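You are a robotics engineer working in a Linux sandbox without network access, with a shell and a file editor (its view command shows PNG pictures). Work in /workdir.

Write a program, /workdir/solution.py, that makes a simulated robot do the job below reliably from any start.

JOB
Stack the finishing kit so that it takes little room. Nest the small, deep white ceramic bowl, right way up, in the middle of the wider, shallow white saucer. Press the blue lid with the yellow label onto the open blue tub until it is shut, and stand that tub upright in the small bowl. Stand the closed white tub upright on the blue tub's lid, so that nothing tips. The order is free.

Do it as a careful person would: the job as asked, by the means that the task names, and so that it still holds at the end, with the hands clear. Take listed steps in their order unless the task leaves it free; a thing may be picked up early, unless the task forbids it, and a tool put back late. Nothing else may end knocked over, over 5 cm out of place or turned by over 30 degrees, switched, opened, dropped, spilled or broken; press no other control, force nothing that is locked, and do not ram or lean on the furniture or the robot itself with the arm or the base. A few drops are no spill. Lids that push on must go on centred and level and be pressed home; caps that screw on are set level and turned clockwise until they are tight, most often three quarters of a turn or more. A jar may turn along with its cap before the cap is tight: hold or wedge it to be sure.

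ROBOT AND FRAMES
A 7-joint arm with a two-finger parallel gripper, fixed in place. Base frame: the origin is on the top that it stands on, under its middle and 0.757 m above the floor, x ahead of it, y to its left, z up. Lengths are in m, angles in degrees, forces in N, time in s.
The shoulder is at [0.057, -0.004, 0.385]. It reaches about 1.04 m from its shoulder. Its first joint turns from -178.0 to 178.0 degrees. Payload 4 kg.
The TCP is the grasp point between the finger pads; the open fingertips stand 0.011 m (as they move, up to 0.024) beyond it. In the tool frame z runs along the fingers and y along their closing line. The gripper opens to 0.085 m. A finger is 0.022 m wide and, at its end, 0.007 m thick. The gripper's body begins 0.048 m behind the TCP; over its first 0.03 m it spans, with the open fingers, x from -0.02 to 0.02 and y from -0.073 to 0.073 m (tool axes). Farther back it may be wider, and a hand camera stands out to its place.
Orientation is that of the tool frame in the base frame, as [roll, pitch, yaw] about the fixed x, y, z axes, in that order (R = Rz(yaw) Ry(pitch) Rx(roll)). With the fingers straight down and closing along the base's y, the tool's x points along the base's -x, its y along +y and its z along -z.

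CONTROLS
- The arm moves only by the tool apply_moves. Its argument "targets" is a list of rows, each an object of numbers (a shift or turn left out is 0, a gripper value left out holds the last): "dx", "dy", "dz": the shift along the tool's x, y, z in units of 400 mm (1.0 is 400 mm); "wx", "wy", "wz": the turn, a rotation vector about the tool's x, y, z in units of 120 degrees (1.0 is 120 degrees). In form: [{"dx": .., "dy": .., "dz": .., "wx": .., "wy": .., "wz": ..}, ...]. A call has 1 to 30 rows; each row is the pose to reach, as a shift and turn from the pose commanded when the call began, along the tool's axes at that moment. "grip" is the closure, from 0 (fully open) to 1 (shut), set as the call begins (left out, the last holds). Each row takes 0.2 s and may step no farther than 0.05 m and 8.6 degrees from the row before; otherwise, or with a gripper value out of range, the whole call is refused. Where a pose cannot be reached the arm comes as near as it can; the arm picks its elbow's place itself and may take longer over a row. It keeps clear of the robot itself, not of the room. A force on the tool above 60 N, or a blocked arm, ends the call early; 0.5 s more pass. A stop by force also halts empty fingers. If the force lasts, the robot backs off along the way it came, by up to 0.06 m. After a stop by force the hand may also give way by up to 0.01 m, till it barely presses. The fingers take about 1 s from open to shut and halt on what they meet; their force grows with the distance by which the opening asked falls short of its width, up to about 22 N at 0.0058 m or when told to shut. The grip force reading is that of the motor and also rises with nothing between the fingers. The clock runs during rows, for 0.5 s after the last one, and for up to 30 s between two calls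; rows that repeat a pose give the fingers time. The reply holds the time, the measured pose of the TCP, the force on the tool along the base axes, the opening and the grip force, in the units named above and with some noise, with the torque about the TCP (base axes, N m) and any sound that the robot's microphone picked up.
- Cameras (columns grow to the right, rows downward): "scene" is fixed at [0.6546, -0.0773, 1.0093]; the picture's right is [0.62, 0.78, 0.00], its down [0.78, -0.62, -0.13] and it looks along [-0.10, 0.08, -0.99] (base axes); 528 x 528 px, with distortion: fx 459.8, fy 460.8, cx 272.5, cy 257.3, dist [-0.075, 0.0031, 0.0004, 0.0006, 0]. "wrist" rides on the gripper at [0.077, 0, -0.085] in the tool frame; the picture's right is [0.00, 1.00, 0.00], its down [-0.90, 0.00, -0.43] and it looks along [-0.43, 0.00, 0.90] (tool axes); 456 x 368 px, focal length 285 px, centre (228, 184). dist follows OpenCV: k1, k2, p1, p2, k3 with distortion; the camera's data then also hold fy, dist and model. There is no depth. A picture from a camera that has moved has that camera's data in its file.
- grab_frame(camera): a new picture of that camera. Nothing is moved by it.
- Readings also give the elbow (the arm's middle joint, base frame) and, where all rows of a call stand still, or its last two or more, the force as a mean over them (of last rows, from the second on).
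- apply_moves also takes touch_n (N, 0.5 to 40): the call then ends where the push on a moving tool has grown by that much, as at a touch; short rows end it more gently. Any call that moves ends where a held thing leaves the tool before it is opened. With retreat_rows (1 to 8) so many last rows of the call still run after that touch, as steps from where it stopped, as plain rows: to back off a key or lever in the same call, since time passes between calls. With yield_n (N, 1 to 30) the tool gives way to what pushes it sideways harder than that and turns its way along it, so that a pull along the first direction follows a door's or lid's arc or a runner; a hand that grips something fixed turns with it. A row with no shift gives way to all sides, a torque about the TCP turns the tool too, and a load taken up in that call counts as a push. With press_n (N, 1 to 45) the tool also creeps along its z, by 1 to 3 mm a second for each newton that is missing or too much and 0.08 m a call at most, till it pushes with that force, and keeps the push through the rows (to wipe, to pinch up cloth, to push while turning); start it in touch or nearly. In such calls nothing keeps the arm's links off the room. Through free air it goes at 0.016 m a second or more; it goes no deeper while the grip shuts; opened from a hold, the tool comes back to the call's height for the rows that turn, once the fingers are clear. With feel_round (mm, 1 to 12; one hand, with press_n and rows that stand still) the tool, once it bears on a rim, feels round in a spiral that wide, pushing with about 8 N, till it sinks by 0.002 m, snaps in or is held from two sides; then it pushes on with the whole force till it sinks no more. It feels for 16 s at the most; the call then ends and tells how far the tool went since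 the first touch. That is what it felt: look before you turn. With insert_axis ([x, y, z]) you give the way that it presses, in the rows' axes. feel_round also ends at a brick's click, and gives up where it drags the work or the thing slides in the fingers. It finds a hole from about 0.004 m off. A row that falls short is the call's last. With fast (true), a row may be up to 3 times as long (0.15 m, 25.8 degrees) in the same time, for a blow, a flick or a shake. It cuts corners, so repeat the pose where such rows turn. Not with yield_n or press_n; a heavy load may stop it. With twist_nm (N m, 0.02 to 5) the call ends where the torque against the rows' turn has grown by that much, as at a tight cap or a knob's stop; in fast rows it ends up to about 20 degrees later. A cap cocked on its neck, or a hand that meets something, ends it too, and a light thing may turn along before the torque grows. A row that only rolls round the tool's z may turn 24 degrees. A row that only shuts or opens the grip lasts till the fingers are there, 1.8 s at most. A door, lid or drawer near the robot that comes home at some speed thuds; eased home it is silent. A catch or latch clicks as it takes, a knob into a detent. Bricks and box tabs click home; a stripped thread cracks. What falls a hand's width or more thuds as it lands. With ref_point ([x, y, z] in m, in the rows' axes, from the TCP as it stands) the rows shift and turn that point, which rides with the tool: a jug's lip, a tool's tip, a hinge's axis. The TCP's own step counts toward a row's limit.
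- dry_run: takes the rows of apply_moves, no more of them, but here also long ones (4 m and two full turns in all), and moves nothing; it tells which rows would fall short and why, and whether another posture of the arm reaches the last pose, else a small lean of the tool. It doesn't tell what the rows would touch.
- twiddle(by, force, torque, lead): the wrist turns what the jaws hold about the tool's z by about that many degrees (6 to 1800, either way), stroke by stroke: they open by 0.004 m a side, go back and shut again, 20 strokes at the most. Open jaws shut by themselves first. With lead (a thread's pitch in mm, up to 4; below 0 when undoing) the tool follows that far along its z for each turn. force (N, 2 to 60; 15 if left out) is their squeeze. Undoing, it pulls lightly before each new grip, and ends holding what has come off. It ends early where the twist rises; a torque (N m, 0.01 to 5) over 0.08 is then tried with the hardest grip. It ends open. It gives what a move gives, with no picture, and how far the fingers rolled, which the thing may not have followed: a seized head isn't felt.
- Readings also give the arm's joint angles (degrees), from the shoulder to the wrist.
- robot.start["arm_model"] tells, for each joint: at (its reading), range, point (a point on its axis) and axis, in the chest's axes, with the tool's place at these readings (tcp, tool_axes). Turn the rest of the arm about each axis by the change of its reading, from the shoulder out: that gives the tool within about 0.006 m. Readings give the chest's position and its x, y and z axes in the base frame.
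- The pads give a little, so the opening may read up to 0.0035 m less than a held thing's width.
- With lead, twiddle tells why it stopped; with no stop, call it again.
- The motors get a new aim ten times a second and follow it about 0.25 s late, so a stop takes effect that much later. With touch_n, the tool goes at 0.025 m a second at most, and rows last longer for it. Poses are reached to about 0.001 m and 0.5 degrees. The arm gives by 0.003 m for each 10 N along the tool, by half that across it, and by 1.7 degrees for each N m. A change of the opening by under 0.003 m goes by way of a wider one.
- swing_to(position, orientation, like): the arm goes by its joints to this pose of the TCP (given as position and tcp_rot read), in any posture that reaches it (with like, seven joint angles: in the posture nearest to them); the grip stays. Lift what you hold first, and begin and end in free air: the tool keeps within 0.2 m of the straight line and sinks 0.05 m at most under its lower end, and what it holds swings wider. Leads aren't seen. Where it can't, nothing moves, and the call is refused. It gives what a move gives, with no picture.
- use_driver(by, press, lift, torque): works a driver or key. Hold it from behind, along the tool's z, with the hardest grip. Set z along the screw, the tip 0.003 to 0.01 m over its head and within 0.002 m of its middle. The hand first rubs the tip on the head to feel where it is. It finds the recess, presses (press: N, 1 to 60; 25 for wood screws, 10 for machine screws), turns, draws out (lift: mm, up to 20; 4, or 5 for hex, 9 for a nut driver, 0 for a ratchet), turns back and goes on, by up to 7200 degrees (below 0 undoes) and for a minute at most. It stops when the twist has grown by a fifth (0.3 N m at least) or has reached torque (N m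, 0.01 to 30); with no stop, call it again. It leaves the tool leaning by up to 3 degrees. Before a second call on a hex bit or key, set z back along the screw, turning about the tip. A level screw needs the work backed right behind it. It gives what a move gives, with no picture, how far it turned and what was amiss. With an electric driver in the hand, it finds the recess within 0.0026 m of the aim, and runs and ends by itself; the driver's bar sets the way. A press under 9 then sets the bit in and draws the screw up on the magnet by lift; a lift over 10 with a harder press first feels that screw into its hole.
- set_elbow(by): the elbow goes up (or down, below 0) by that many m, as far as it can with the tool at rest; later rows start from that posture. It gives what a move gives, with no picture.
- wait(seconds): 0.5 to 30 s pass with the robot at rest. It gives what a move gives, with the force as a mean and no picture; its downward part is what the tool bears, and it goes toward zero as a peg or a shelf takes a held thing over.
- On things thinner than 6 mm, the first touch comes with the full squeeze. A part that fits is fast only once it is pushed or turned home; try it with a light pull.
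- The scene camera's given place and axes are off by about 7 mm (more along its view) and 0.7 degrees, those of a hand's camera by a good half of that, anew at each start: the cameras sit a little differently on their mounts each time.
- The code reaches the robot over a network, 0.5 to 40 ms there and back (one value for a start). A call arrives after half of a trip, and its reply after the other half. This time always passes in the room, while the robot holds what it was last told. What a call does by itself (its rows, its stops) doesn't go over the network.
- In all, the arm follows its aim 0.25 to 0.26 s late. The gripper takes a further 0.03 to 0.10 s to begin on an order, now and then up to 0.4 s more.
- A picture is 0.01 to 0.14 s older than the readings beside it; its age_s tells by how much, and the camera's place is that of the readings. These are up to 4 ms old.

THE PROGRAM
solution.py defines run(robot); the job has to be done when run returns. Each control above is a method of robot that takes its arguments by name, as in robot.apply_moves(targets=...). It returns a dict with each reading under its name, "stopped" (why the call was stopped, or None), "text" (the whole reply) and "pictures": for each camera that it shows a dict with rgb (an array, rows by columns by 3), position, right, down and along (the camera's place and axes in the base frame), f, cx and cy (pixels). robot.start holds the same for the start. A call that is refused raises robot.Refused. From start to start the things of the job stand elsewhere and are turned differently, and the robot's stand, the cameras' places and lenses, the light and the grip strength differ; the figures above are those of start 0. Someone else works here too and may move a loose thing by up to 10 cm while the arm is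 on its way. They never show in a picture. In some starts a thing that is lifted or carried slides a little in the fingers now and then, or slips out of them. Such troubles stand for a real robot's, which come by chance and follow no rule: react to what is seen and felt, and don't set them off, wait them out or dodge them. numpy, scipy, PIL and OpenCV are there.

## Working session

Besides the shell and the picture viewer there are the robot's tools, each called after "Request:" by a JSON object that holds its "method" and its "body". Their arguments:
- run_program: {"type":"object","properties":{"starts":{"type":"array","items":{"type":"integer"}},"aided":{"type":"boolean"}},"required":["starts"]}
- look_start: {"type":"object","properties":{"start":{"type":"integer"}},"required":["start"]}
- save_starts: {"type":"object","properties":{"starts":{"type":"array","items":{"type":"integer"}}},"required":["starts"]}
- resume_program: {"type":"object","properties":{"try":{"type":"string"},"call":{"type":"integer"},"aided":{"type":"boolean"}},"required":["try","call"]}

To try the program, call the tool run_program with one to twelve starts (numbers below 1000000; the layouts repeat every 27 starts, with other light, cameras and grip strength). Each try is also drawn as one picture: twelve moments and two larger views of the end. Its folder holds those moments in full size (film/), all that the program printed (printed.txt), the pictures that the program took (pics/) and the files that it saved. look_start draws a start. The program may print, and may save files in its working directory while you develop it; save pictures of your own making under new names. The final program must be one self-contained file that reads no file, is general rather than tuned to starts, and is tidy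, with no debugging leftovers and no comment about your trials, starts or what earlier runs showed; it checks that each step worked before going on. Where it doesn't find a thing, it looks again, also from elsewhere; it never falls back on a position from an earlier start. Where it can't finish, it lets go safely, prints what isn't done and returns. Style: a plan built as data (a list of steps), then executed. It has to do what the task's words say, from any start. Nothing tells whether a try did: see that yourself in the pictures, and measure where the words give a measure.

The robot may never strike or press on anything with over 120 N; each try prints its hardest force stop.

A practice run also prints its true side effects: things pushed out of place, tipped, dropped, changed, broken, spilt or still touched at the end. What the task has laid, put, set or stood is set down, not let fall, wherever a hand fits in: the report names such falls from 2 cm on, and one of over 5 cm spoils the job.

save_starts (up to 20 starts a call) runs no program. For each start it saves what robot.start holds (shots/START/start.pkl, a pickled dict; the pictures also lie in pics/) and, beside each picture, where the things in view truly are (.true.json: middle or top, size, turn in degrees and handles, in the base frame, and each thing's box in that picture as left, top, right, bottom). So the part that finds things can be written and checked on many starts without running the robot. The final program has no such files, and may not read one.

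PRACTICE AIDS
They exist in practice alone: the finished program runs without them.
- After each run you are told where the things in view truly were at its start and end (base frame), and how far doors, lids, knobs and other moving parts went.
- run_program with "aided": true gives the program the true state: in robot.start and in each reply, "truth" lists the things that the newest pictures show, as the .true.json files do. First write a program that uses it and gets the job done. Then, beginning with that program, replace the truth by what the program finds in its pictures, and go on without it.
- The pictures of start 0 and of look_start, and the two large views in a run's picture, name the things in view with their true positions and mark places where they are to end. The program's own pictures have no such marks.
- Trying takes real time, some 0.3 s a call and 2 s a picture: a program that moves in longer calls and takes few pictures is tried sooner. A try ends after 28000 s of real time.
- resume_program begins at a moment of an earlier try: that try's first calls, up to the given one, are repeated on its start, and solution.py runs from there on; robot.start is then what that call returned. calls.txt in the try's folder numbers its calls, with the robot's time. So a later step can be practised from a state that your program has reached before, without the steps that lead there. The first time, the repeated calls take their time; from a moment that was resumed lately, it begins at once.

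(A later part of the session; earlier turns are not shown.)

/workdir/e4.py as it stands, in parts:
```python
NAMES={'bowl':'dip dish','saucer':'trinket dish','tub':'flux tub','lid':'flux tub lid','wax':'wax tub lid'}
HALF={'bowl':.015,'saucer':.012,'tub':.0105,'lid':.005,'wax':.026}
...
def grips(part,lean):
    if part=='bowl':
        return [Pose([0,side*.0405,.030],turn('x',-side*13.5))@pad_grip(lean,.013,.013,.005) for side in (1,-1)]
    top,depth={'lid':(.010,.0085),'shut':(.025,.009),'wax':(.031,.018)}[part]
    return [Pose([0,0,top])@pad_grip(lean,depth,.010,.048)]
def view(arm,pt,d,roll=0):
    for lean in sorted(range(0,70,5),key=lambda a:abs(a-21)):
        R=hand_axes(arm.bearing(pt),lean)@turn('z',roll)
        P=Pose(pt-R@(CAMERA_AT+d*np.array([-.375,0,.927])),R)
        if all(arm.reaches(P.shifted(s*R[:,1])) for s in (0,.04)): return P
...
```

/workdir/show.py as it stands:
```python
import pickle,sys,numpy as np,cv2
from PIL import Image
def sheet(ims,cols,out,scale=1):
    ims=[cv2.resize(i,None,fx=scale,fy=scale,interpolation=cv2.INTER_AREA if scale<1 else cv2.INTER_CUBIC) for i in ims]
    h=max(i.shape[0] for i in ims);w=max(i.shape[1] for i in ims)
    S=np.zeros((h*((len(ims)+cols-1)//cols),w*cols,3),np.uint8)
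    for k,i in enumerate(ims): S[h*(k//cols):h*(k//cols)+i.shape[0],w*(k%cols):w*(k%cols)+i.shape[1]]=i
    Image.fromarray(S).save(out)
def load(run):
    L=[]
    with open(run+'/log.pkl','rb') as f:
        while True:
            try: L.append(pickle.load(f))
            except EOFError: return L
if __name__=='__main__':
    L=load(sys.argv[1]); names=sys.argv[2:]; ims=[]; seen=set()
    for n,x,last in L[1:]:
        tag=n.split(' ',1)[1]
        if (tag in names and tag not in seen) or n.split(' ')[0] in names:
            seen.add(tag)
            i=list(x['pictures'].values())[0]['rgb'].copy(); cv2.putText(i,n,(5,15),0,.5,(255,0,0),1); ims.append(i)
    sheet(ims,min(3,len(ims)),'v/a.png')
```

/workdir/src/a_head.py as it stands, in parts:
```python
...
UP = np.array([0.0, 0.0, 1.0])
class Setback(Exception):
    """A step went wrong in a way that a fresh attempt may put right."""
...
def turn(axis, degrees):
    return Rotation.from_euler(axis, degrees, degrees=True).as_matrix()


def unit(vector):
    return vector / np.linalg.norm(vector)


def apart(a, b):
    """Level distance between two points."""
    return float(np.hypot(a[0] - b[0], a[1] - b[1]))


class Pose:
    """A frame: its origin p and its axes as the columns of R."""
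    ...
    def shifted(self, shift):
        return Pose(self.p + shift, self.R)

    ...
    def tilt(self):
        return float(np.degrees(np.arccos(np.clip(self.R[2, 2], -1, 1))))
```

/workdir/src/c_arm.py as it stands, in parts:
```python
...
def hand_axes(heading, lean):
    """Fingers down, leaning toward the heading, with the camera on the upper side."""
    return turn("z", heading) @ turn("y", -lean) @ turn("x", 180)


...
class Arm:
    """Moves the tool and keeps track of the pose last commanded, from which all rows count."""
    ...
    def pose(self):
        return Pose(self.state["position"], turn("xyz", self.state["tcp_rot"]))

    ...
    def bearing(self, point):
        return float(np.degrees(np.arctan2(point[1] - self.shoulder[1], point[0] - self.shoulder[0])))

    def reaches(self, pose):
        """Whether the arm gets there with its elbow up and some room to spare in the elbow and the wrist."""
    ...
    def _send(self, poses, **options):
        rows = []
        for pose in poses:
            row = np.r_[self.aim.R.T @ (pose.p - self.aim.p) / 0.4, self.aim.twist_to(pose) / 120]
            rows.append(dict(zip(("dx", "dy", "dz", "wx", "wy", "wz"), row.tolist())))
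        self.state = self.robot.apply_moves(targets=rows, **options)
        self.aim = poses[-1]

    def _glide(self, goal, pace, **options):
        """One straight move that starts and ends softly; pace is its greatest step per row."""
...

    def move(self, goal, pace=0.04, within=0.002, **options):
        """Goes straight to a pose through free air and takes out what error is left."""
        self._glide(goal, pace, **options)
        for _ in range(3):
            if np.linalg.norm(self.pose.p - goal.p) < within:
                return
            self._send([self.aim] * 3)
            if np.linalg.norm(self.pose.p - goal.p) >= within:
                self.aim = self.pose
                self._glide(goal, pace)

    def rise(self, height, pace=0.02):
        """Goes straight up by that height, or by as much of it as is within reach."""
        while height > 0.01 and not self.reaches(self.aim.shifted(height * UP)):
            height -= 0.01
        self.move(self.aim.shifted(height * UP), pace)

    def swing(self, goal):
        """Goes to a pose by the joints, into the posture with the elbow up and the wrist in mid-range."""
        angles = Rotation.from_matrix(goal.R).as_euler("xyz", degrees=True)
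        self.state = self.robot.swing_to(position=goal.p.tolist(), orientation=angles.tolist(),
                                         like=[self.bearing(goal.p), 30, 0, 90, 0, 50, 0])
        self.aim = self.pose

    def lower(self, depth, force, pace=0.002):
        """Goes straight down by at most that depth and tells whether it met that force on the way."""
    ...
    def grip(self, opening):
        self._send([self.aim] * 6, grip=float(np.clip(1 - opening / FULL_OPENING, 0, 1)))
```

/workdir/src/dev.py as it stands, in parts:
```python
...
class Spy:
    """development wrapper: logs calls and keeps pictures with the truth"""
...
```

Request:
{"method": "run_program", "body": {"starts": [1,3,9,15,18,22], "aided": true}}

```text
start 1: the program ran to its end; ended at 275 s after 208 calls; force stops 0; side effects: none; picture: runs/007_start1/film.png
truly, at the start (base frame, m): dip dish middle [0.756, 0.231, 0.012], turned -7.0 degrees; trinket dish middle [0.894, 0.177, 0.009], turned 86.0 degrees; flux tub middle [0.459, 0.518, 0.008], turned -158.0 degrees; flux tub lid middle [0.63, 0.37, 0.002], turned 90.0 degrees; amplifier gain knob middle [0.146, 0.4, 0.196], turned to 135.0 degrees (shut 0.0, open 270.0); amplifier volume knob middle [0.146, 0.462, 0.196], turned to 135.0 degrees (shut 0.0, open 270.0); input jack plug middle [0.148, 0.348, 0.196], turned 90.0 degrees; practice amplifier middle [0.12, 0.44, 0.093], turned 90.0 degrees; microfibre cloth middle [0.322, 0.407, 0.0]; white wax dauber middle [0.28, 0.545, 0.032], turned 90.0 degrees; grey oil dauber middle [0.34, 0.55, 0.032], turned 90.0 degrees; soldering heat knob middle [0.216, 0.647, 0.08], turned to 0.0 degrees (shut 0.0, open 270.0); guitar lead middle [0.129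, 0.201, 0.041]; rosewood offcut middle [0.48, 0.39, 0.001], turned 86.0 degrees; guitar jack plug middle [0.326, 0.205, 0.007], turned 90.0 degrees; soldering station middle [0.19, 0.665, 0.035], turned 90.0 degrees
truly, at the end (base frame, m): dip dish middle [0.892, 0.178, 0.02], turned 37.0 degrees; trinket dish middle [0.892, 0.178, 0.009], turned 86.0 degrees; flux tub lid middle [0.891, 0.178, 0.033], turned 69.0 degrees; wax tub lid middle [0.892, 0.179, 0.064], turned 96.0 degrees; brown flux dauber middle [0.635, 0.535, 0.032], turned 90.0 degrees
truly, parts that move: amplifier gain knob turns from 0 (shut) to 270 (open) degrees: 135 at the start, 135 to 135 on the way, 135 at the end; amplifier volume knob turns from 0 (shut) to 270 (open) degrees: 135 at the start, 135 to 135 on the way, 135 at the end; soldering heat knob turns from 0 (shut) to 270 (open) degrees: 0 at the start, 0 to 0 on the way, 0 at the end; bass tailpiece stud turns from -720 (shut) to 720 (open) degrees: -0 at the start, -0 to -0 on the way, -0 at the end; tailpiece slides from -3 (shut) to 3 (open) mm: 0 at the start, 0 to 0 on the way, 0 at the end

start 3: the program ran to its end; ended at 229 s after 166 calls; force stops 0; side effects: none; picture: runs/007_start3/film.png
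truly, at the start (base frame, m): dip dish middle [0.817, 0.012, 0.015], turned -136.0 degrees; trinket dish middle [0.546, -0.102, 0.012], turned 9.0 degrees; flux tub middle [0.789, 0.211, 0.011], turned 39.0 degrees; flux tub lid middle [0.72, 0.17, 0.005], turned 0.0 degrees; wax tub lid middle [0.43, 0.0, 0.026], turned 0.0 degrees; guitar pick middle [0.571, 0.188, 0.004], turned 40.0 degrees
truly, at the end (base frame, m): dip dish middle [0.547, -0.102, 0.023], turned -177.0 degrees; trinket dish middle [0.546, -0.102, 0.012], turned 9.0 degrees; flux tub lid middle [0.547, -0.102, 0.036], turned -26.0 degrees; wax tub lid middle [0.546, -0.102, 0.067], turned -12.0 degrees; guitar pick middle [0.571, 0.188, 0.004], turned 40.0 degrees
truly, parts that move: bass tailpiece stud turns from -720 (shut) to 720 (open) degrees: -0 at the start, -0 to -0 on the way, -0 at the end; soldering heat knob turns from 0 (shut) to 270 (open) degrees: 0 at the start, 0 to 0 on the way, 0 at the end

start 9: the program ran to its end; ended at 215 s after 159 calls; force stops 0; side effects: none; picture: runs/007_start9/film.png
truly, at the start (base frame, m): dip dish middle [0.818, -0.006, 0.015], turned 86.0 degrees; trinket dish middle [0.69, -0.093, 0.012], turned 108.0 degrees; flux tub middle [0.881, 0.236, 0.011], turned -89.0 degrees; flux tub lid middle [0.82, 0.17, 0.005], turned 0.0 degrees; wax tub lid middle [0.53, 0.0, 0.026], turned 0.0 degrees; guitar pick middle [0.671, 0.188, 0.004], turned 40.0 degrees; bass tailpiece stud middle [0.398, 0.398, 0.079], turned to -0.0 degrees (shut -720.0, open 720.0); guitar strap middle [0.298, 0.309, 0.009]
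truly, at the end (base frame, m): dip dish middle [0.69, -0.093, 0.023], turned 48.0 degrees; trinket dish middle [0.69, -0.093, 0.012], turned 108.0 degrees; wax tub lid middle [0.69, -0.094, 0.067], turned -8.0 degrees; guitar pick middle [0.671, 0.188, 0.004], turned 40.0 degrees; brown flux dauber middle [0.985, 0.165, 0.035], turned 0.0 degrees
truly, parts that move: bass tailpiece stud turns from -720 (shut) to 720 (open) degrees: -0 at the start, -0 to -0 on the way, -0 at the end; soldering heat knob turns from 0 (shut) to 270 (open) degrees: 0 at the start, 0 to 0 on the way, 0 at the end

start 15: the program ran to its end; ended at 341 s after 248 calls; force stops 0; side effects: none; picture: runs/007_start15/film.png
truly, at the start (base frame, m): dip dish middle [0.865, -0.127, 0.012], turned 26.0 degrees; trinket dish middle [0.757, -0.309, 0.009], turned -63.0 degrees; flux tub middle [0.614, -0.009, 0.008], turned 135.0 degrees; flux tub lid middle [0.636, -0.255, 0.002], turned 45.0 degrees; amplifier power switch middle [0.408, 0.193, 0.2], turned to -18.0 degrees (shut -18.0, open 18.0); amplifier volume knob middle [0.359, 0.153, 0.196], turned to 135.0 degrees (shut 0.0, open 270.0); amplifier gain knob middle [0.315, 0.109, 0.196], turned to 135.0 degrees (shut 0.0, open 270.0); practice amplifier middle [0.325, 0.155, 0.093], turned 45.0 degrees; input jack plug middle [0.28, 0.071, 0.196], turned 45.0 degrees; soldering heat knob middle [0.54, 0.234, 0.08], turned to 0.0 degrees (shut 0.0, open 270.0); soldering power switch middle [0.578, 0.267, 0.084], turned to -18.0 degrees (shut -18.0, open 18.0); white wax dauber middle [0.513, 0.117, 0.032], turned 45.0 degrees; soldering station middle [0.534, 0.265, 0.035], turned 45.0 degrees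; grey oil dauber middle [0.559, 0.078, 0.032], turned 45.0 degrees; practice amplifier cord middle [0.318, 0.332, 0.02]; soldering station cord middle [0.42, 0.391, 0.013]
truly, at the end (base frame, m): dip dish middle [0.758, -0.308, 0.02], turned -19.0 degrees; trinket dish middle [0.757, -0.309, 0.009], turned -63.0 degrees; flux tub middle [0.759, -0.308, 0.024], turned 111.0 degrees; wax tub lid middle [0.715, -0.218, 0.071], turned 77.0 degrees; brown flux dauber middle [0.757, -0.142, 0.032], turned 45.0 degrees; wiring jig middle [0.7, -0.078, 0.015], turned 53.0 degrees; rosewood offcut middle [0.544, -0.134, 0.001], turned 41.0 degrees; guitar pick middle [0.518, -0.347, 0.001], turned 85.0 degrees; soldering iron middle [0.649, 0.108, 0.031], turned 45.0 degrees; soldering iron cord middle [0.754, 0.083, 0.003]; soldering iron rest middle [0.663, 0.094, 0.017], turned 45.0 degrees; grey oil dauber middle [0.559, 0.078, 0.032], turned 45.0 degrees; microfibre cloth middle [0.445, -0.011, 0.0]; white wax dauber middle [0.513, 0.117, 0.032], turned 45.0 degrees; guitar jack plug middle [0.305, -0.156, 0.007], turned 45.0 degrees
truly, parts that move: amplifier power switch turns from -18 (shut) to 18 (open) degrees: -18 at the start, -18 to -18 on the way, -18 at the end; amplifier volume knob turns from 0 (shut) to 270 (open) degrees: 135 at the start, 135 to 135 on the way, 135 at the end; amplifier gain knob turns from 0 (shut) to 270 (open) degrees: 135 at the start, 135 to 135 on the way, 135 at the end; soldering heat knob turns from 0 (shut) to 270 (open) degrees: 0 at the start, 0 to 0 on the way, 0 at the end; soldering power switch turns from -18 (shut) to 18 (open) degrees: -18 at the start, -18 to -18 on the way, -18 at the end; bass tailpiece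 stud turns from -720 (shut) to 720 (open) degrees: -0 at the start, -0 to -0 on the way, -0 at the end; tailpiece slides from -3 (shut) to 3 (open) mm: 0 at the start, 0 to 0 on the way, 0 at the end

start 18: the program crashed; ended at 68 s after 44 calls; force stops 0; side effects: none; picture: runs/007_start18/film.png
truly, at the start (base frame, m): dip dish middle [0.738, 0.722, 0.015], turned 2.0 degrees; trinket dish middle [0.518, 0.58, 0.012], turned -137.0 degrees; flux tub middle [0.401, 0.725, 0.011], turned 10.0 degrees; flux tub lid middle [0.389, 0.629, 0.005], turned 45.0 degrees; wax tub lid middle [0.304, 0.304, 0.026], turned 45.0 degrees; guitar pick middle [0.271, 0.537, 0.004], turned 85.0 degrees
truly, at the end (base frame, m): dip dish middle [0.738, 0.722, 0.015], turned 2.0 degrees; trinket dish middle [0.518, 0.58, 0.012], turned -137.0 degrees; flux tub middle [0.401, 0.725, 0.011], turned 10.0 degrees; flux tub lid middle [0.389, 0.629, 0.005], turned 45.0 degrees; wax tub lid middle [0.304, 0.304, 0.026], turned 45.0 degrees; guitar pick middle [0.271, 0.537, 0.004], turned 85.0 degrees; notched straightedge middle [-0.083, 0.312, 0.004], turned 30.0 degrees; guitar strap middle [-0.079, 0.359, 0.009]
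  r = _umath_linalg.det(a, signature=signature)
Traceback (most recent call last):
  File "solution.py", line 287, in run
    arm.move(at().shifted(UP*.11)); arm.grip(wide)
    ~~~~~~~~^^^^^^^^^^^^^^^^^^^^^^
  File "solution.py", line 170, in move
    self._glide(goal, pace, **options)
    ~~~~~~~~~~~^^^^^^^^^^^^^^^^^^^^^^^
  File "solution.py", line 158, in _glide
    length = max(np.linalg.norm(goal.p - start.p) / pace, np.linalg.norm(start.twist_to(goal)) / 8)
                                                                         ~~~~~~~~~~~~~~^^^^^^
  File "solution.py", line 59, in twist_to
    return Rotation.from_matrix(self.R.T @ other.R).as_rotvec(degrees=True)
           ~~~~~~~~~~~~~~~~~~~~^^^^^^^^^^^^^^^^^^^^
  File "scipy/spatial/transform/_rotation.pyx", line 1159, in scipy.spatial.transform._rotation.Rotation.from_matrix
numpy.linalg.LinAlgError: SVD did not converge

start 22: the program ran to its end; ended at 238 s after 178 calls; force stops 0; side effects: none; picture: runs/007_start22/film.png
truly, at the start (base frame, m): dip dish middle [0.785, -0.114, 0.015], turned 167.0 degrees; trinket dish middle [0.632, 0.044, 0.012], turned -32.0 degrees; flux tub middle [0.836, 0.159, 0.011], turned 91.0 degrees; wax tub middle [0.48, 0.0, 0.014], turned 0.0 degrees; flux tub lid middle [0.77, 0.17, 0.005], turned 0.0 degrees; wax tub lid middle [0.48, 0.0, 0.026], turned 0.0 degrees; guitar pick middle [0.621, 0.188, 0.004], turned 40.0 degrees; tailpiece middle [0.352, 0.44, 0.076], slid to 0.0 (shut -0.003, open 0.003); guitar strap middle [0.248, 0.309, 0.009]; treble tailpiece stud middle [0.355, 0.482, 0.079], turned to -0.0 degrees (shut -720.0, open 720.0); notched straightedge middle [0.212, 0.279, 0.004], turned -15.0 degrees; guitar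 volume knob middle [0.376, 0.52, 0.078], turned to 300.0 degrees (shut 0.0, open 300.0); electric guitar middle [0.008, 0.467, 0.047], turned -5.0 degrees; guitar jack plug middle [0.605, 0.474, 0.01], turned 0.0 degrees; guitar bass-cut knob middle [0.413, 0.559, 0.071], turned to 0.0 degrees (shut 0.0, open 300.0); guitar tone knob middle [0.353, 0.565, 0.074], turned to 300.0 degrees (shut 0.0, open 300.0)
truly, at the end (base frame, m): dip dish middle [0.633, 0.044, 0.023], turned 170.0 degrees; trinket dish middle [0.632, 0.044, 0.012], turned -32.0 degrees; wax tub lid middle [0.633, 0.044, 0.067], turned 4.0 degrees; guitar pick middle [0.621, 0.188, 0.004], turned 40.0 degrees; rosewood offcut middle [0.79, 0.32, 0.004], turned -4.0 degrees; brown flux dauber middle [0.935, 0.165, 0.035], turned 0.0 degrees; wiring jig middle [0.94, 0.25, 0.018], turned 8.0 degrees; bass tailpiece stud middle [0.348, 0.398, 0.079], turned to -0.0 degrees (shut -720.0, open 720.0); guitar jack plug middle [0.605, 0.474, 0.01], turned 0.0 degrees
truly, parts that move: tailpiece slides from -3 (shut) to 3 (open) mm: 0 at the start, 0 to 0 on the way, 0 at the end; treble tailpiece stud turns from -720 (shut) to 720 (open) degrees: -0 at the start, -0 to -0 on the way, -0 at the end; guitar volume knob turns from 0 (shut) to 300 (open) degrees: 300 at the start, 300 to 300 on the way, 300 at the end; guitar bass-cut knob turns from 0 (shut) to 300 (open) degrees: 0 at the start, 0 to 0 on the way, 0 at the end; guitar tone knob turns from 0 (shut) to 300 (open) degrees: 300 at the start, 300 to 300 on the way, 300 at the end; bass tailpiece stud turns from -720 (shut) to 720 (open) degrees: -0 at the start, -0 to -0 on the way, -0 at the end
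```

```bash
cd /workdir; cat runs/007_start18/out.txt; for s in 1 3 9 22; do echo S$s; grep -E "^==|SETBACK|^press |^lost" runs/007_start$s/out.txt | cut -c1-70; done; echo S15; grep -vE "^(free|left|above|pressed)" runs/007_start15/out.txt | sed 's/tilt /t/g; s/  */ /g' | cut -c1-90;  grep -hE "heard|left the|leaves" runs/007_start*/trace.txt | grep -v snap | cut -c1-300
```

```text
== bowl lean 60 None 51.71489684988599
S1
== bowl lean 12 18.361509082544778 61.981926269843754
== lid lean 0 32.99141535165225 52.39966808510162
press True True -0.0013000000000000025 [-0.5, -0.3, 1.1]
== shut lean 24 52.38374009260888 12.07577220561311
== wax lean 24 6.169165558112583 12.08987824654937
S3
== bowl lean 0 30.931002856945458 -11.821488340607253
== lid lean 8 14.47055669226414 16.16628570116531
press True True -0.0011999999999999997 [0.0, 0.7, 1.7]
== shut lean 8 16.1966688919921 -11.821488340607253
== wax lean 0 0.04646858633464061 -11.821488340607253
S9
== bowl lean 0 29.553980379014114 -8.38971452221683
== lid lean 28 12.617393315802792 16.045825804772996
press True True -0.0013999999999999985 [-0.2, 0.5, 2.1]
== shut lean 28 16.036174126504992 -8.38971452221683
== wax lean 0 0.012193185496516998 -8.38971452221683
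S22
== bowl lean 0 1.0651136249529038 4.397939501741289
== lid lean 16 13.463380893085498 11.578005832356737
press True True -0.0011000000000000038 [-0.7, 0.1, 1.2]
== shut lean 16 11.534620653644716 4.390295582633632
== wax lean 0 0.0 4.390295582633632
S15
== bowl lean 0 51.0344210954067 6.0887013989979515
hover bowl [ 865 -127 -3] t0 w 0.0216
closed bowl [ 865 -127 -3] t0 w 0.0042
lift bowl [ 865 -126 44] t2 w 0.0042
peek bowl [ 706 -313 42] t2 saucer [ 757 -309 -3] t0 w 0.0042
peek bowl [ 706 -313 41] t2 saucer [ 757 -309 -3] t0 w 0.0042
down True bowl [ 758 -309 6] t1 saucer [ 757 -309 -3] t0 w 0.0042
check bowl [ 758 -308 5] t0 saucer [ 757 -309 -3] t0 w 0.085
== lid lean 0 -23.882055774881007 -0.9296430303408053
hover lid [ 636 -255 -3] t0 w 0.0571
closed lid [ 636 -256 -3] t0 w 0.0484
lift lid [ 636 -256 44] t0 w 0.0484
peek lid [561 -9 40] t0 tub [614 -9 -3] t0 w 0.0477
peek lid [561 -9 40] t0 tub [614 -9 -3] t0 w 0.0477
down True lid [617 -8 18] t0 tub [615 -9 -3] t0 w 0.0477
press True False -0.0024999999999999953 [0.0, 1.0, 0.1]
check lid [616 -10 13] t0 tub [616 -10 -3] t0 w 0.0847
== shut lean 8 -1.0293374296494662 -23.812192845564905
hover tub [616 -10 -3] t0 w 0.0563
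closed tub [616 -11 -3] t0 w 0.0477
lift tub [616 -11 -3] t0 w 0.0477
SETBACK a move ended early (stopped in row 14: the held thing left the tool; the commanded
lost tub [616 -11 -3] t0 w 0.0
lost2 tub [616 -11 -3] t0 w 0.0843
== shut lean 8 -1.1323692281350157 -23.812192845564905
hover tub [616 -11 -3] t0 w 0.0577
closed tub [616 -11 -3] t0 w 0.0397
lift tub [617 -10 49] t0 w 0.0397
peek tub [ 711 -287 50] t0 bowl [ 758 -308 5] t0 w 0.0397
peek tub [ 711 -287 50] t0 bowl [ 758 -308 5] t0 w 0.0397
down True tub [ 759 -308 14] t0 bowl [ 758 -308 5] t0 w 0.0397
check tub [ 759 -308 14] t0 bowl [ 758 -308 5] t0 w 0.0849
== wax lean 8 -49.755529793970986 -18.410265644156095
hover wax [ 551 -580 -3] t0 w 0.0567
closed wax [ 551 -580 -3] t0 w 0.048
lift wax [ 550 -579 62] t0 w 0.048
peek wax [ 661 -201 60] t0 lid [ 712 -217 16] t90 w 0.048
peek wax [ 661 -201 60] t0 lid [ 712 -217 16] t90 w 0.048
down True wax [ 715 -218 47] t1 lid [ 713 -217 16] t90 w 0.0475
check wax [ 715 -218 45] t0 lid [ 713 -217 16] t90 w 0.0848
149 apply t209.9 [0.6904, -0.2303, 0.1278] F [0.1, -0.8, -0.2] w 0.0 1.2  q [-27, 61, -17, 61, 18, 53, -9] ['stopped in row 14: the held thing left the tool; the commanded pose is now the measured one']
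```

```bash
cd /workdir; grep -E "^(above|pressed|free|left|lift|peek|down) lid" runs/007_start15/out.txt | sed 's/tilt /t/g; s/  */ /g'; sed -n '/lift lid/,/lost2/p' runs/007_start15/trace.txt | cut -c1-100 | grep -v pic | sed -n '1,4p;18,40p'; python3 show.py runs/007_start15 "lift lid" "peek lid" "above lid" "check lid" "lift shut" "lost shut"
```

```text
lift lid [ 636 -256 44] t0 w 0.0484
peek lid [561 -9 40] t0 tub [614 -9 -3] t0 w 0.0477
peek lid [561 -9 40] t0 tub [614 -9 -3] t0 w 0.0477
above lid [614 -9 37] t0 tub [614 -9 -3] t0 w 0.0477
pressed lid [617 -9 16] t5 tub [616 -10 -3] t0 w 0.0477
free lid [616 -10 13] t0 tub [616 -10 -3] t0 w 0.0538
left lid [616 -10 13] t0 tub [616 -10 -3] t0 w 0.0538
98 apply t145.8 [0.5608, -0.0087, 0.0643] F [0.2, -0.4, 0.3] w 0.0477 27.0  q [-11, 54, -17, 94, 24,
100 apply t147.0 [0.5609, -0.0087, 0.0643] F [0.0, 0.9, 0.1] w 0.0477 27.6  q [-11, 54, -17, 94, 24,
102 apply t149.4 [0.6133, -0.008, 0.0604] F [-0.3, 0.4, 0.6] w 0.0477 26.9  q [-11, 59, -18, 82, 22,
103 apply t150.5 [0.6133, -0.0081, 0.0606] F [-0.1, -0.7, -0.7] w 0.0477 27.4  q [-11, 59, -18, 82, 
122 apply t175.7 [0.5824, -0.0077, 0.1329] F [0.4, 0.2, 0.6] w 0.0847 0.1  q [-6, 41, -7, 111, 32, 8
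123 apply t176.8 [0.5824, -0.0077, 0.1326] F [0.4, -0.2, 0.1] w 0.0847 0.1  q [-6, 41, -7, 111, 32, 
124 apply t178.1 [0.5817, -0.0102, 0.1303] F [0.1, -0.5, 0.1] w 0.0847 0.1  q [-5, 41, -6, 112, 33, 
126 apply t179.9 [0.6146, -0.0104, 0.1451] F [-0.6, -0.2, 0.0] w 0.0847 0.1  q [-12, 47, -19, 91, 23
127 apply t182.1 [0.6146, -0.0104, 0.1451] F [0.4, -0.8, -1.1] w 0.0563 0.1 {'grip': 0.3309859154929
128 apply t183.8 [0.6151, -0.0112, 0.0905] F [0.4, 0.1, -0.8] w 0.0563 0.0  q [-11, 52, -16, 92, 25,
130 apply t185.0 [0.6149, -0.0111, 0.0902] F [0.6, 0.0, 0.0] w 0.0563 0.2  q [-11, 52, -16, 92, 25, 
132 apply t187.0 [0.6144, -0.012, 0.0553] F [-0.6, -0.1, 0.0] w 0.0563 0.0  q [-9, 56, -14, 92, 26, 
133 apply t188.1 [0.6145, -0.012, 0.0555] F [0.1, -0.3, -0.2] w 0.0563 0.0  q [-9, 56, -14, 92, 26, 
134 apply t189.5 [0.6148, -0.0095, 0.0551] F [0.2, -0.8, 0.8] w 0.0563 0.0  q [-9, 56, -13, 92, 26, 
135 apply t192.0 [0.6148, -0.0086, 0.0355] F [-0.2, -0.6, -0.1] w 0.0563 0.0  q [-8, 58, -12, 92, 26
136 apply t193.2 [0.6149, -0.0086, 0.0356] F [-0.2, -0.3, 0.2] w 0.0563 0.1  q [-8, 58, -12, 92, 26,
137 apply t194.5 [0.614, -0.0102, 0.035] F [-0.2, -0.8, -0.1] w 0.0563 0.1  q [-9, 58, -12, 92, 26, 
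138 apply t195.6 [0.614, -0.0111, 0.0352] F [-0.3, 0.4, 0.1] w 0.0563 0.0  q [-9, 58, -12, 92, 26, 2
139 apply t197.0 [0.6142, -0.0086, 0.0364] F [0.8, -0.4, -0.4] w 0.0563 0.0  q [-8, 58, -12, 92, 26,
140 apply t198.1 [0.6141, -0.0086, 0.0362] F [-0.6, 0.0, 0.4] w 0.0563 0.1  q [-8, 58, -12, 92, 26, 
141 apply t199.5 [0.6138, -0.0112, 0.0374] F [-0.1, -0.2, -0.2] w 0.0563 0.2  q [-9, 57, -12, 92, 26
143 apply t201.7 [0.6139, -0.0112, 0.0376] F [0.1, 0.8, -0.4] w 0.0477 28.8 {'grip': 1.0} q [-9, 57,
145 apply t204.2 [0.6133, -0.0118, 0.0911] F [-0.5, 0.7, -0.2] w 0.0477 29.1  q [-11, 52, -16, 93, 2
146 apply t205.4 [0.6133, -0.0118, 0.091] F [1.3, 0.7, 0.3] w 0.0477 28.4  q [-11, 52, -16, 93, 26, 
147 apply t206.7 [0.6156, -0.0113, 0.0885] F [0.9, 0.0, 0.5] w 0.0477 28.1  q [-11, 52, -16, 92, 26,
149 apply t209.9 [0.6904, -0.2303, 0.1278] F [0.1, -0.8, -0.2] w 0.0 1.2  q [-27, 61, -17, 61, 18, 5
151 apply t212.1 [0.6915, -0.2268, 0.1886] F [0.6, -1.3, 0.3] w 0.0 23.5  q [-27, 56, -17, 58, 17, 5
```

View /workdir/v/a.png

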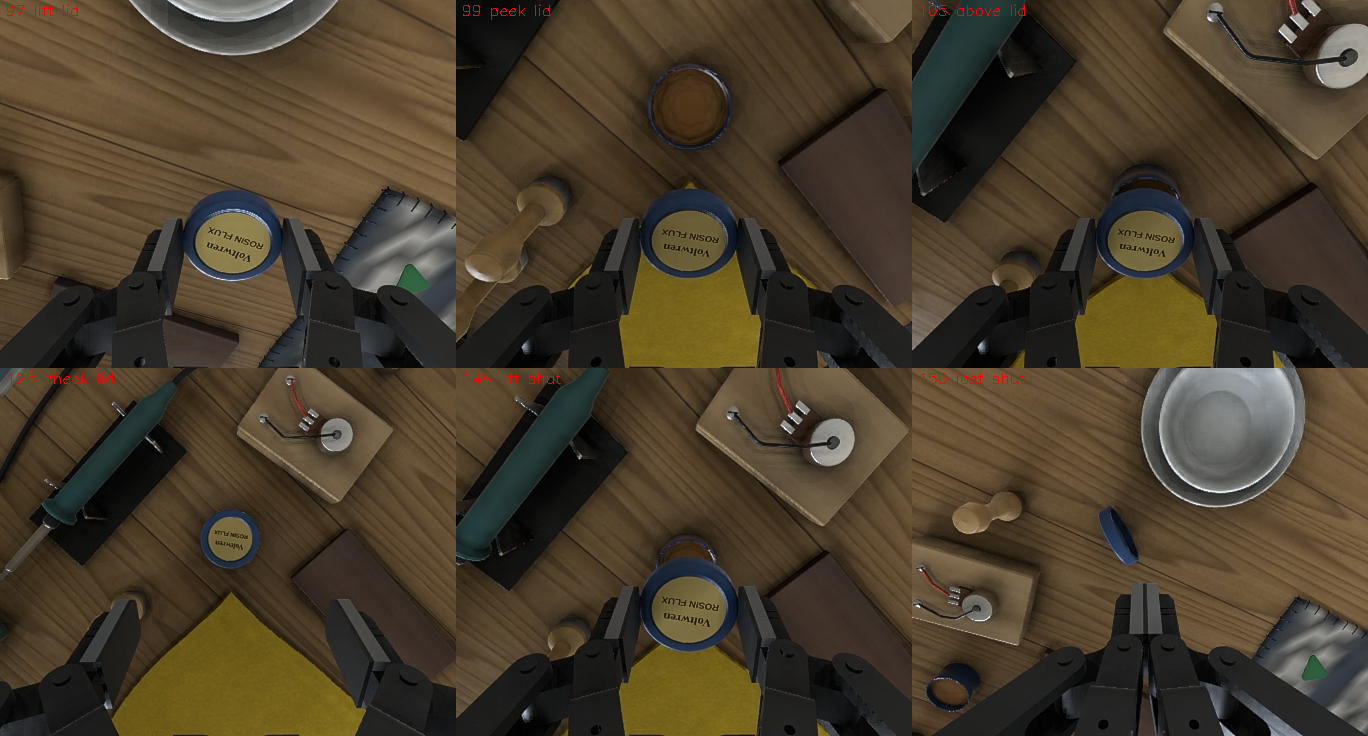

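```bash
cd /workdir; cat > e5.py <<'E'
def run(robot):
    import builtins; out=open('out.txt','w')
    def print(*a,**k): builtins.print(*a,file=out,flush=True,**k)
    robot=Spy(robot); arm=Arm(robot)
    arm.rise(.38-arm.aim.p[2],.04)
    P=Pose([.614,-.011,.12],hand_axes(-1,8))
    arm.swing(P.shifted(UP*.2)); arm._glide(P,.03)
    def err(): return '(%s)'%' '.join('%4.1f'%v for v in (arm.pose.p-arm.aim.p)*1e3)
    for P in (P,Pose([.75,-.25,.12],hand_axes(-20,16))):
      arm._glide(P,.03); print(err())
      for pace in (.02,.005,.0015):
        for d in ([0,.02,0],[0,0,-.02],[0,-.002,0],[.002,0,0],[0,0,.02]):
            arm._glide(arm.aim.shifted(d),pace); print(pace,d,err(),end=' ')
            for n in (1,3,12): arm._send([arm.aim]*n); print(err(),end=' ')
            print()
E
cat src/a_head.py src/c_arm.py src/dev.py e5.py > solution.py
```

```text
(no output)
```

Request:
{"method": "run_program", "body": {"starts": [15], "aided": true}}

```text
start 15: the program ran to its end; ended at 239 s after 125 calls; force stops 0; side effects: none; picture: runs/008_start15/film.png
truly, at the start (base frame, m): dip dish middle [0.865, -0.127, 0.012], turned 26.0 degrees; trinket dish middle [0.757, -0.309, 0.009], turned -63.0 degrees; flux tub middle [0.614, -0.009, 0.008], turned 135.0 degrees; flux tub lid middle [0.636, -0.255, 0.002], turned 45.0 degrees; amplifier power switch middle [0.408, 0.193, 0.2], turned to -18.0 degrees (shut -18.0, open 18.0); amplifier volume knob middle [0.359, 0.153, 0.196], turned to 135.0 degrees (shut 0.0, open 270.0); amplifier gain knob middle [0.315, 0.109, 0.196], turned to 135.0 degrees (shut 0.0, open 270.0); practice amplifier middle [0.325, 0.155, 0.093], turned 45.0 degrees; input jack plug middle [0.28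, 0.071, 0.196], turned 45.0 degrees; soldering heat knob middle [0.54, 0.234, 0.08], turned to 0.0 degrees (shut 0.0, open 270.0); soldering power switch middle [0.578, 0.267, 0.084], turned to -18.0 degrees (shut -18.0, open 18.0); white wax dauber middle [0.513, 0.117, 0.032], turned 45.0 degrees; soldering station middle [0.534, 0.265, 0.035], turned 45.0 degrees; grey oil dauber middle [0.559, 0.078, 0.032], turned 45.0 degrees; practice amplifier cord middle [0.318, 0.332, 0.02]; soldering station cord middle [0.42, 0.391, 0.013]
truly, at the end (base frame, m): dip dish middle [0.865, -0.127, 0.012], turned 26.0 degrees; trinket dish middle [0.757, -0.309, 0.009], turned -63.0 degrees; flux tub middle [0.614, -0.009, 0.008], turned 135.0 degrees; flux tub lid middle [0.636, -0.255, 0.002], turned 45.0 degrees; brown flux dauber middle [0.757, -0.142, 0.032], turned 45.0 degrees; wiring jig middle [0.7, -0.078, 0.015], turned 53.0 degrees; rosewood offcut middle [0.544, -0.134, 0.001], turned 41.0 degrees; soldering iron cord middle [0.754, 0.083, 0.003]; guitar pick middle [0.518, -0.347, 0.001], turned 85.0 degrees; soldering iron rest middle [0.663, 0.094, 0.017], turned 45.0 degrees; grey oil dauber middle [0.559, 0.078, 0.032], turned 45.0 degrees; microfibre cloth middle [0.445, -0.011, 0.0]; wax tub lid middle [0.551, -0.58, 0.023], turned 45.0 degrees
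truly, parts that move: amplifier power switch turns from -18 (shut) to 18 (open) degrees: -18 at the start, -18 to -18 on the way, -18 at the end; amplifier volume knob turns from 0 (shut) to 270 (open) degrees: 135 at the start, 135 to 135 on the way, 135 at the end; amplifier gain knob turns from 0 (shut) to 270 (open) degrees: 135 at the start, 135 to 135 on the way, 135 at the end; soldering heat knob turns from 0 (shut) to 270 (open) degrees: 0 at the start, 0 to 0 on the way, 0 at the end; soldering power switch turns from -18 (shut) to 18 (open) degrees: -18 at the start, -18 to -18 on the way, -18 at the end
```

```bash
cd /workdir; cat runs/008_start15/out.txt
```

```text
(-0.3 -0.3  0.5)
0.02 [0, 0.02, 0] (-0.2 -0.0 -0.7) (-0.1  0.1 -0.6) (-0.1 -0.0 -0.7) (-0.1 -0.0 -0.7) 
0.02 [0, 0, -0.02] ( 0.6 -0.0 -0.8) ( 0.7 -0.1 -0.6) ( 0.7 -0.0 -0.7) ( 0.7 -0.0 -0.6) 
0.02 [0, -0.002, 0] ( 0.8 -0.3 -1.2) ( 0.8 -0.2 -1.1) ( 0.8 -0.2 -1.1) ( 0.8 -0.2 -1.1) 
0.02 [0.002, 0, 0] ( 1.1  0.1 -1.0) ( 1.2  0.1 -0.9) ( 1.1  0.1 -0.9) ( 1.1  0.1 -0.9) 
0.02 [0, 0, 0.02] ( 0.1  1.5 -0.6) ( 0.0  1.5 -0.9) ( 0.0  1.5 -0.8) ( 0.0  1.5 -0.8) 
0.005 [0, 0.02, 0] ( 0.1  0.7  0.2) ( 0.1  0.6  0.1) ( 0.1  0.6  0.2) ( 0.1  0.6  0.2) 
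0.005 [0, 0, -0.02] ( 0.4  0.4 -1.0) ( 0.6  0.4 -0.8) ( 0.6  0.4 -0.9) ( 0.6  0.4 -0.9) 
0.005 [0, -0.002, 0] ( 1.0  1.5 -0.9) ( 1.0  1.5 -0.9) ( 1.0  1.5 -0.9) ( 1.0  1.5 -0.9) 
0.005 [0.002, 0, 0] ( 0.0  0.6 -0.8) ( 0.1  0.6 -0.7) ( 0.0  0.6 -0.7) ( 0.0  0.6 -0.7) 
0.005 [0, 0, 0.02] ( 1.2  0.9 -1.3) ( 1.1  0.9 -1.3) ( 1.1  0.9 -1.3) ( 1.1  0.9 -1.3) 
0.0015 [0, 0.02, 0] ( 0.6  0.3 -1.1) ( 0.7  0.3 -0.9) ( 0.7  0.3 -1.0) ( 0.7  0.3 -1.0) 
0.0015 [0, 0, -0.02] ( 0.8  0.1 -0.9) ( 0.8  0.2 -0.9) ( 0.8  0.2 -0.9) ( 0.8  0.2 -0.9) 
0.0015 [0, -0.002, 0] ( 0.4  1.0 -0.7) ( 0.4  1.0 -0.7) ( 0.4  1.0 -0.7) ( 0.4  1.0 -0.7) 
0.0015 [0.002, 0, 0] ( 1.2  0.7 -0.4) ( 1.3  0.7 -0.3) ( 1.3  0.7 -0.3) ( 1.3  0.7 -0.3) 
0.0015 [0, 0, 0.02] ( 0.7 -0.2 -0.6) ( 0.7 -0.2 -0.6) ( 0.7 -0.2 -0.6) ( 0.7 -0.2 -0.6) 
(-1.1 -1.3 -0.1)
0.02 [0, 0.02, 0] (-0.7 -1.4 -0.7) (-0.8 -1.4 -1.0) (-0.8 -1.4 -0.8) (-0.8 -1.4 -0.9) 
0.02 [0, 0, -0.02] ( 0.1 -1.2 -0.9) ( 0.3 -1.1 -0.6) ( 0.2 -1.1 -0.7) ( 0.2 -1.1 -0.7) 
0.02 [0, -0.002, 0] (-0.5 -0.6 -0.6) (-0.5 -0.6 -0.7) (-0.5 -0.6 -0.7) (-0.5 -0.6 -0.7) 
0.02 [0.002, 0, 0] (-0.4 -0.1 -0.5) (-0.3 -0.1 -0.3) (-0.3 -0.1 -0.4) (-0.3 -0.1 -0.3) 
0.02 [0, 0, 0.02] ( 0.1 -1.1  0.1) ( 0.1 -1.1  0.0) ( 0.1 -1.1  0.1) ( 0.1 -1.1  0.1) 
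0.005 [0, 0.02, 0] (-0.3 -0.8 -0.2) (-0.3 -0.8 -0.4) (-0.3 -0.8 -0.3) (-0.3 -0.8 -0.3) 
0.005 [0, 0, -0.02] (-1.2 -0.5 -0.7) (-1.1 -0.6 -0.4) (-1.1 -0.6 -0.5) (-1.1 -0.6 -0.5) 
0.005 [0, -0.002, 0] (-0.2 -0.3 -0.9) (-0.1 -0.4 -0.7) (-0.2 -0.4 -0.8) (-0.2 -0.4 -0.8) 
0.005 [0.002, 0, 0] (-0.2 -1.0 -0.9) (-0.1 -1.0 -0.7) (-0.2 -0.9 -0.8) (-0.2 -0.9 -0.8) 
0.005 [0, 0, 0.02] ( 0.7  0.2 -0.3) ( 0.6  0.3 -0.6) ( 0.6  0.3 -0.5) ( 0.6  0.2 -0.5) 
0.0015 [0, 0.02, 0] (-0.6 -1.0  0.0) (-0.6 -1.0 -0.1) (-0.6 -1.0 -0.1) (-0.6 -1.0 -0.1) 
0.0015 [0, 0, -0.02] (-0.3  0.0  0.7) (-0.3  0.0  0.6) (-0.3  0.0  0.6) (-0.3  0.0  0.6) 
0.0015 [0, -0.002, 0] ( 0.1 -0.4  0.3) ( 0.2 -0.4  0.4) ( 0.2 -0.4  0.5) ( 0.2 -0.4  0.5) 
0.0015 [0.002, 0, 0] (-0.1 -0.1  0.1) (-0.1 -0.2  0.2) (-0.1 -0.2  0.2) (-0.1 -0.1  0.2) 
0.0015 [0, 0, 0.02] ( 0.8 -0.3 -0.1) ( 0.8 -0.3 -0.2) ( 0.8 -0.3 -0.2) ( 0.8 -0.3 -0.2) 
```

```bash
cd /workdir; python3 - <<'E'
s=open('src/c_arm.py').read()
a=s.index('    def move(self'); b=s.index('    def rise(self')
s=s[:a]+'''    def move(self, goal, pace=0.04, **options):
        """Goes straight to a pose through free air."""
        self._glide(goal, pace, **options)
        if np.linalg.norm(self.pose.p - goal.p) > 0.003:
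            self._send([self.aim] * 3)
        if np.linalg.norm(self.pose.p - goal.p) > 0.003:
            self.aim = self.pose
            self._glide(goal, pace, **options)

'''+s[b:]
open('src/c_arm.py','w').write(s)
s=open('e4.py').read()
head=s[:s.index('def run(robot)')]
open('e6.py','w').write(head+'''
def run(robot):
    import builtins; out=open('out.txt','w')
    def print(*a,**k): builtins.print(*a,file=out,flush=True,**k)
    robot=Spy(robot); arm=Arm(robot); W={}; tilt={}
    def note(x):
        for t in x['truth']:
            for k,v in NAMES.items():
                if t['name']==v: W[k]=np.array(t['centre'])-UP*HALF[k]; tilt[k]=t['tilt']
    def pic(tag,cam='wrist'):
        robot.tag=tag; note(robot.grab_frame(camera=cam))
    note(robot.start)
    arm.rise(.38-arm.aim.p[2],.04)
    b=arm.bearing(np.mean(list(W.values()),0))
    arm.swing(Pose(arm.shoulder*[1,1,0]+turn('z',b)@[.5,0,.38],hand_axes(b,35)))
    pic('park','scene'); pic('park')
    for k in ('lid','wax','bowl'):
      if k not in W: continue
      for attempt in range(2):
        P=view(arm,W[k],.29); arm.move(P,grip=0.); pic('view '+k); arm.move(P.shifted(.04*P.R[:,1])); pic('pair '+k)
        def best(g,foot):
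            for dh in sorted(range(-60,61,10),key=abs):
                P=Pose(foot,turn('z',arm.bearing(foot)+dh))@g
                if k=='lid' and 'tub' in W:
                    v=W['tub']-foot
                    if np.linalg.norm(v)<.085 and abs(unit(v)@P.R[:,1])>.7: continue
                if arm.reaches(P) and arm.reaches(P.shifted(UP*.06)): return arm.bearing(foot)+dh
        for lean,g in ((l,g) for l in range(0,64,4) for g in grips(k,l)):
            h0=best(g,W[k])
            if h0 is not None: break
        if h0 is None: break
        at=lambda:Pose(W[k],turn('z',h0))@g
        arm.move(at().shifted(UP*.11)); arm.grip(.022 if k=='bowl' else .057)
        for i in range(4):
            was=W[k]; arm.move(at().shifted(UP*.055)); pic('hover '+k)
            if i and apart(was,W[k])<.002: break
        arm.move(at().shifted(UP*.02),.015); arm.move(at(),.005); arm.grip(0); pic('closed '+k)
        t0=arm.state['clock']; A=at(); o=arm.pose.p-W[k]; last=None; z0=W[k][2]
        print('\\n'+k,'lean',lean,end=': ')
        try:
            for i in range(9):
                arm.move(A.shifted(UP*.035-(i%2)*turn('z',arm.bearing(A.p))@[.05,0,0]),.02); note(arm.state)
                d=turn('z',-h0)@(W[k]+o-arm.pose.p)*1e3
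                if last is None or np.abs(d-last[0]).max()>1.4 or abs(tilt[k]-last[1])>1:
                    print('t%.0f'%(arm.state['clock']-t0),d.round().astype(int),tilt[k],'w%.1f'%(arm.opening*1e3),end=' | '); last=(d,tilt[k]); pic('held '+k)
                if arm.opening<.002: raise Setback('empty')
            arm.move(A.shifted(UP*.035),.02); arm.lower(.04,2); arm.grip(.016 if k=='bowl' else .055); arm.rise(.1); break
        except Setback as e:
            arm.rise(.1); pic('lost '+k); print('LOST t%.0f'%(arm.state['clock']-t0-2),'moved',((W[k]+o-A.p)*1e3).round(),'tilt',tilt[k],end='')
            if tilt[k]>20: break
    print()
''')
E
cat src/a_head.py src/c_arm.py src/dev.py e6.py > solution.py
```

```text
(no output)
```

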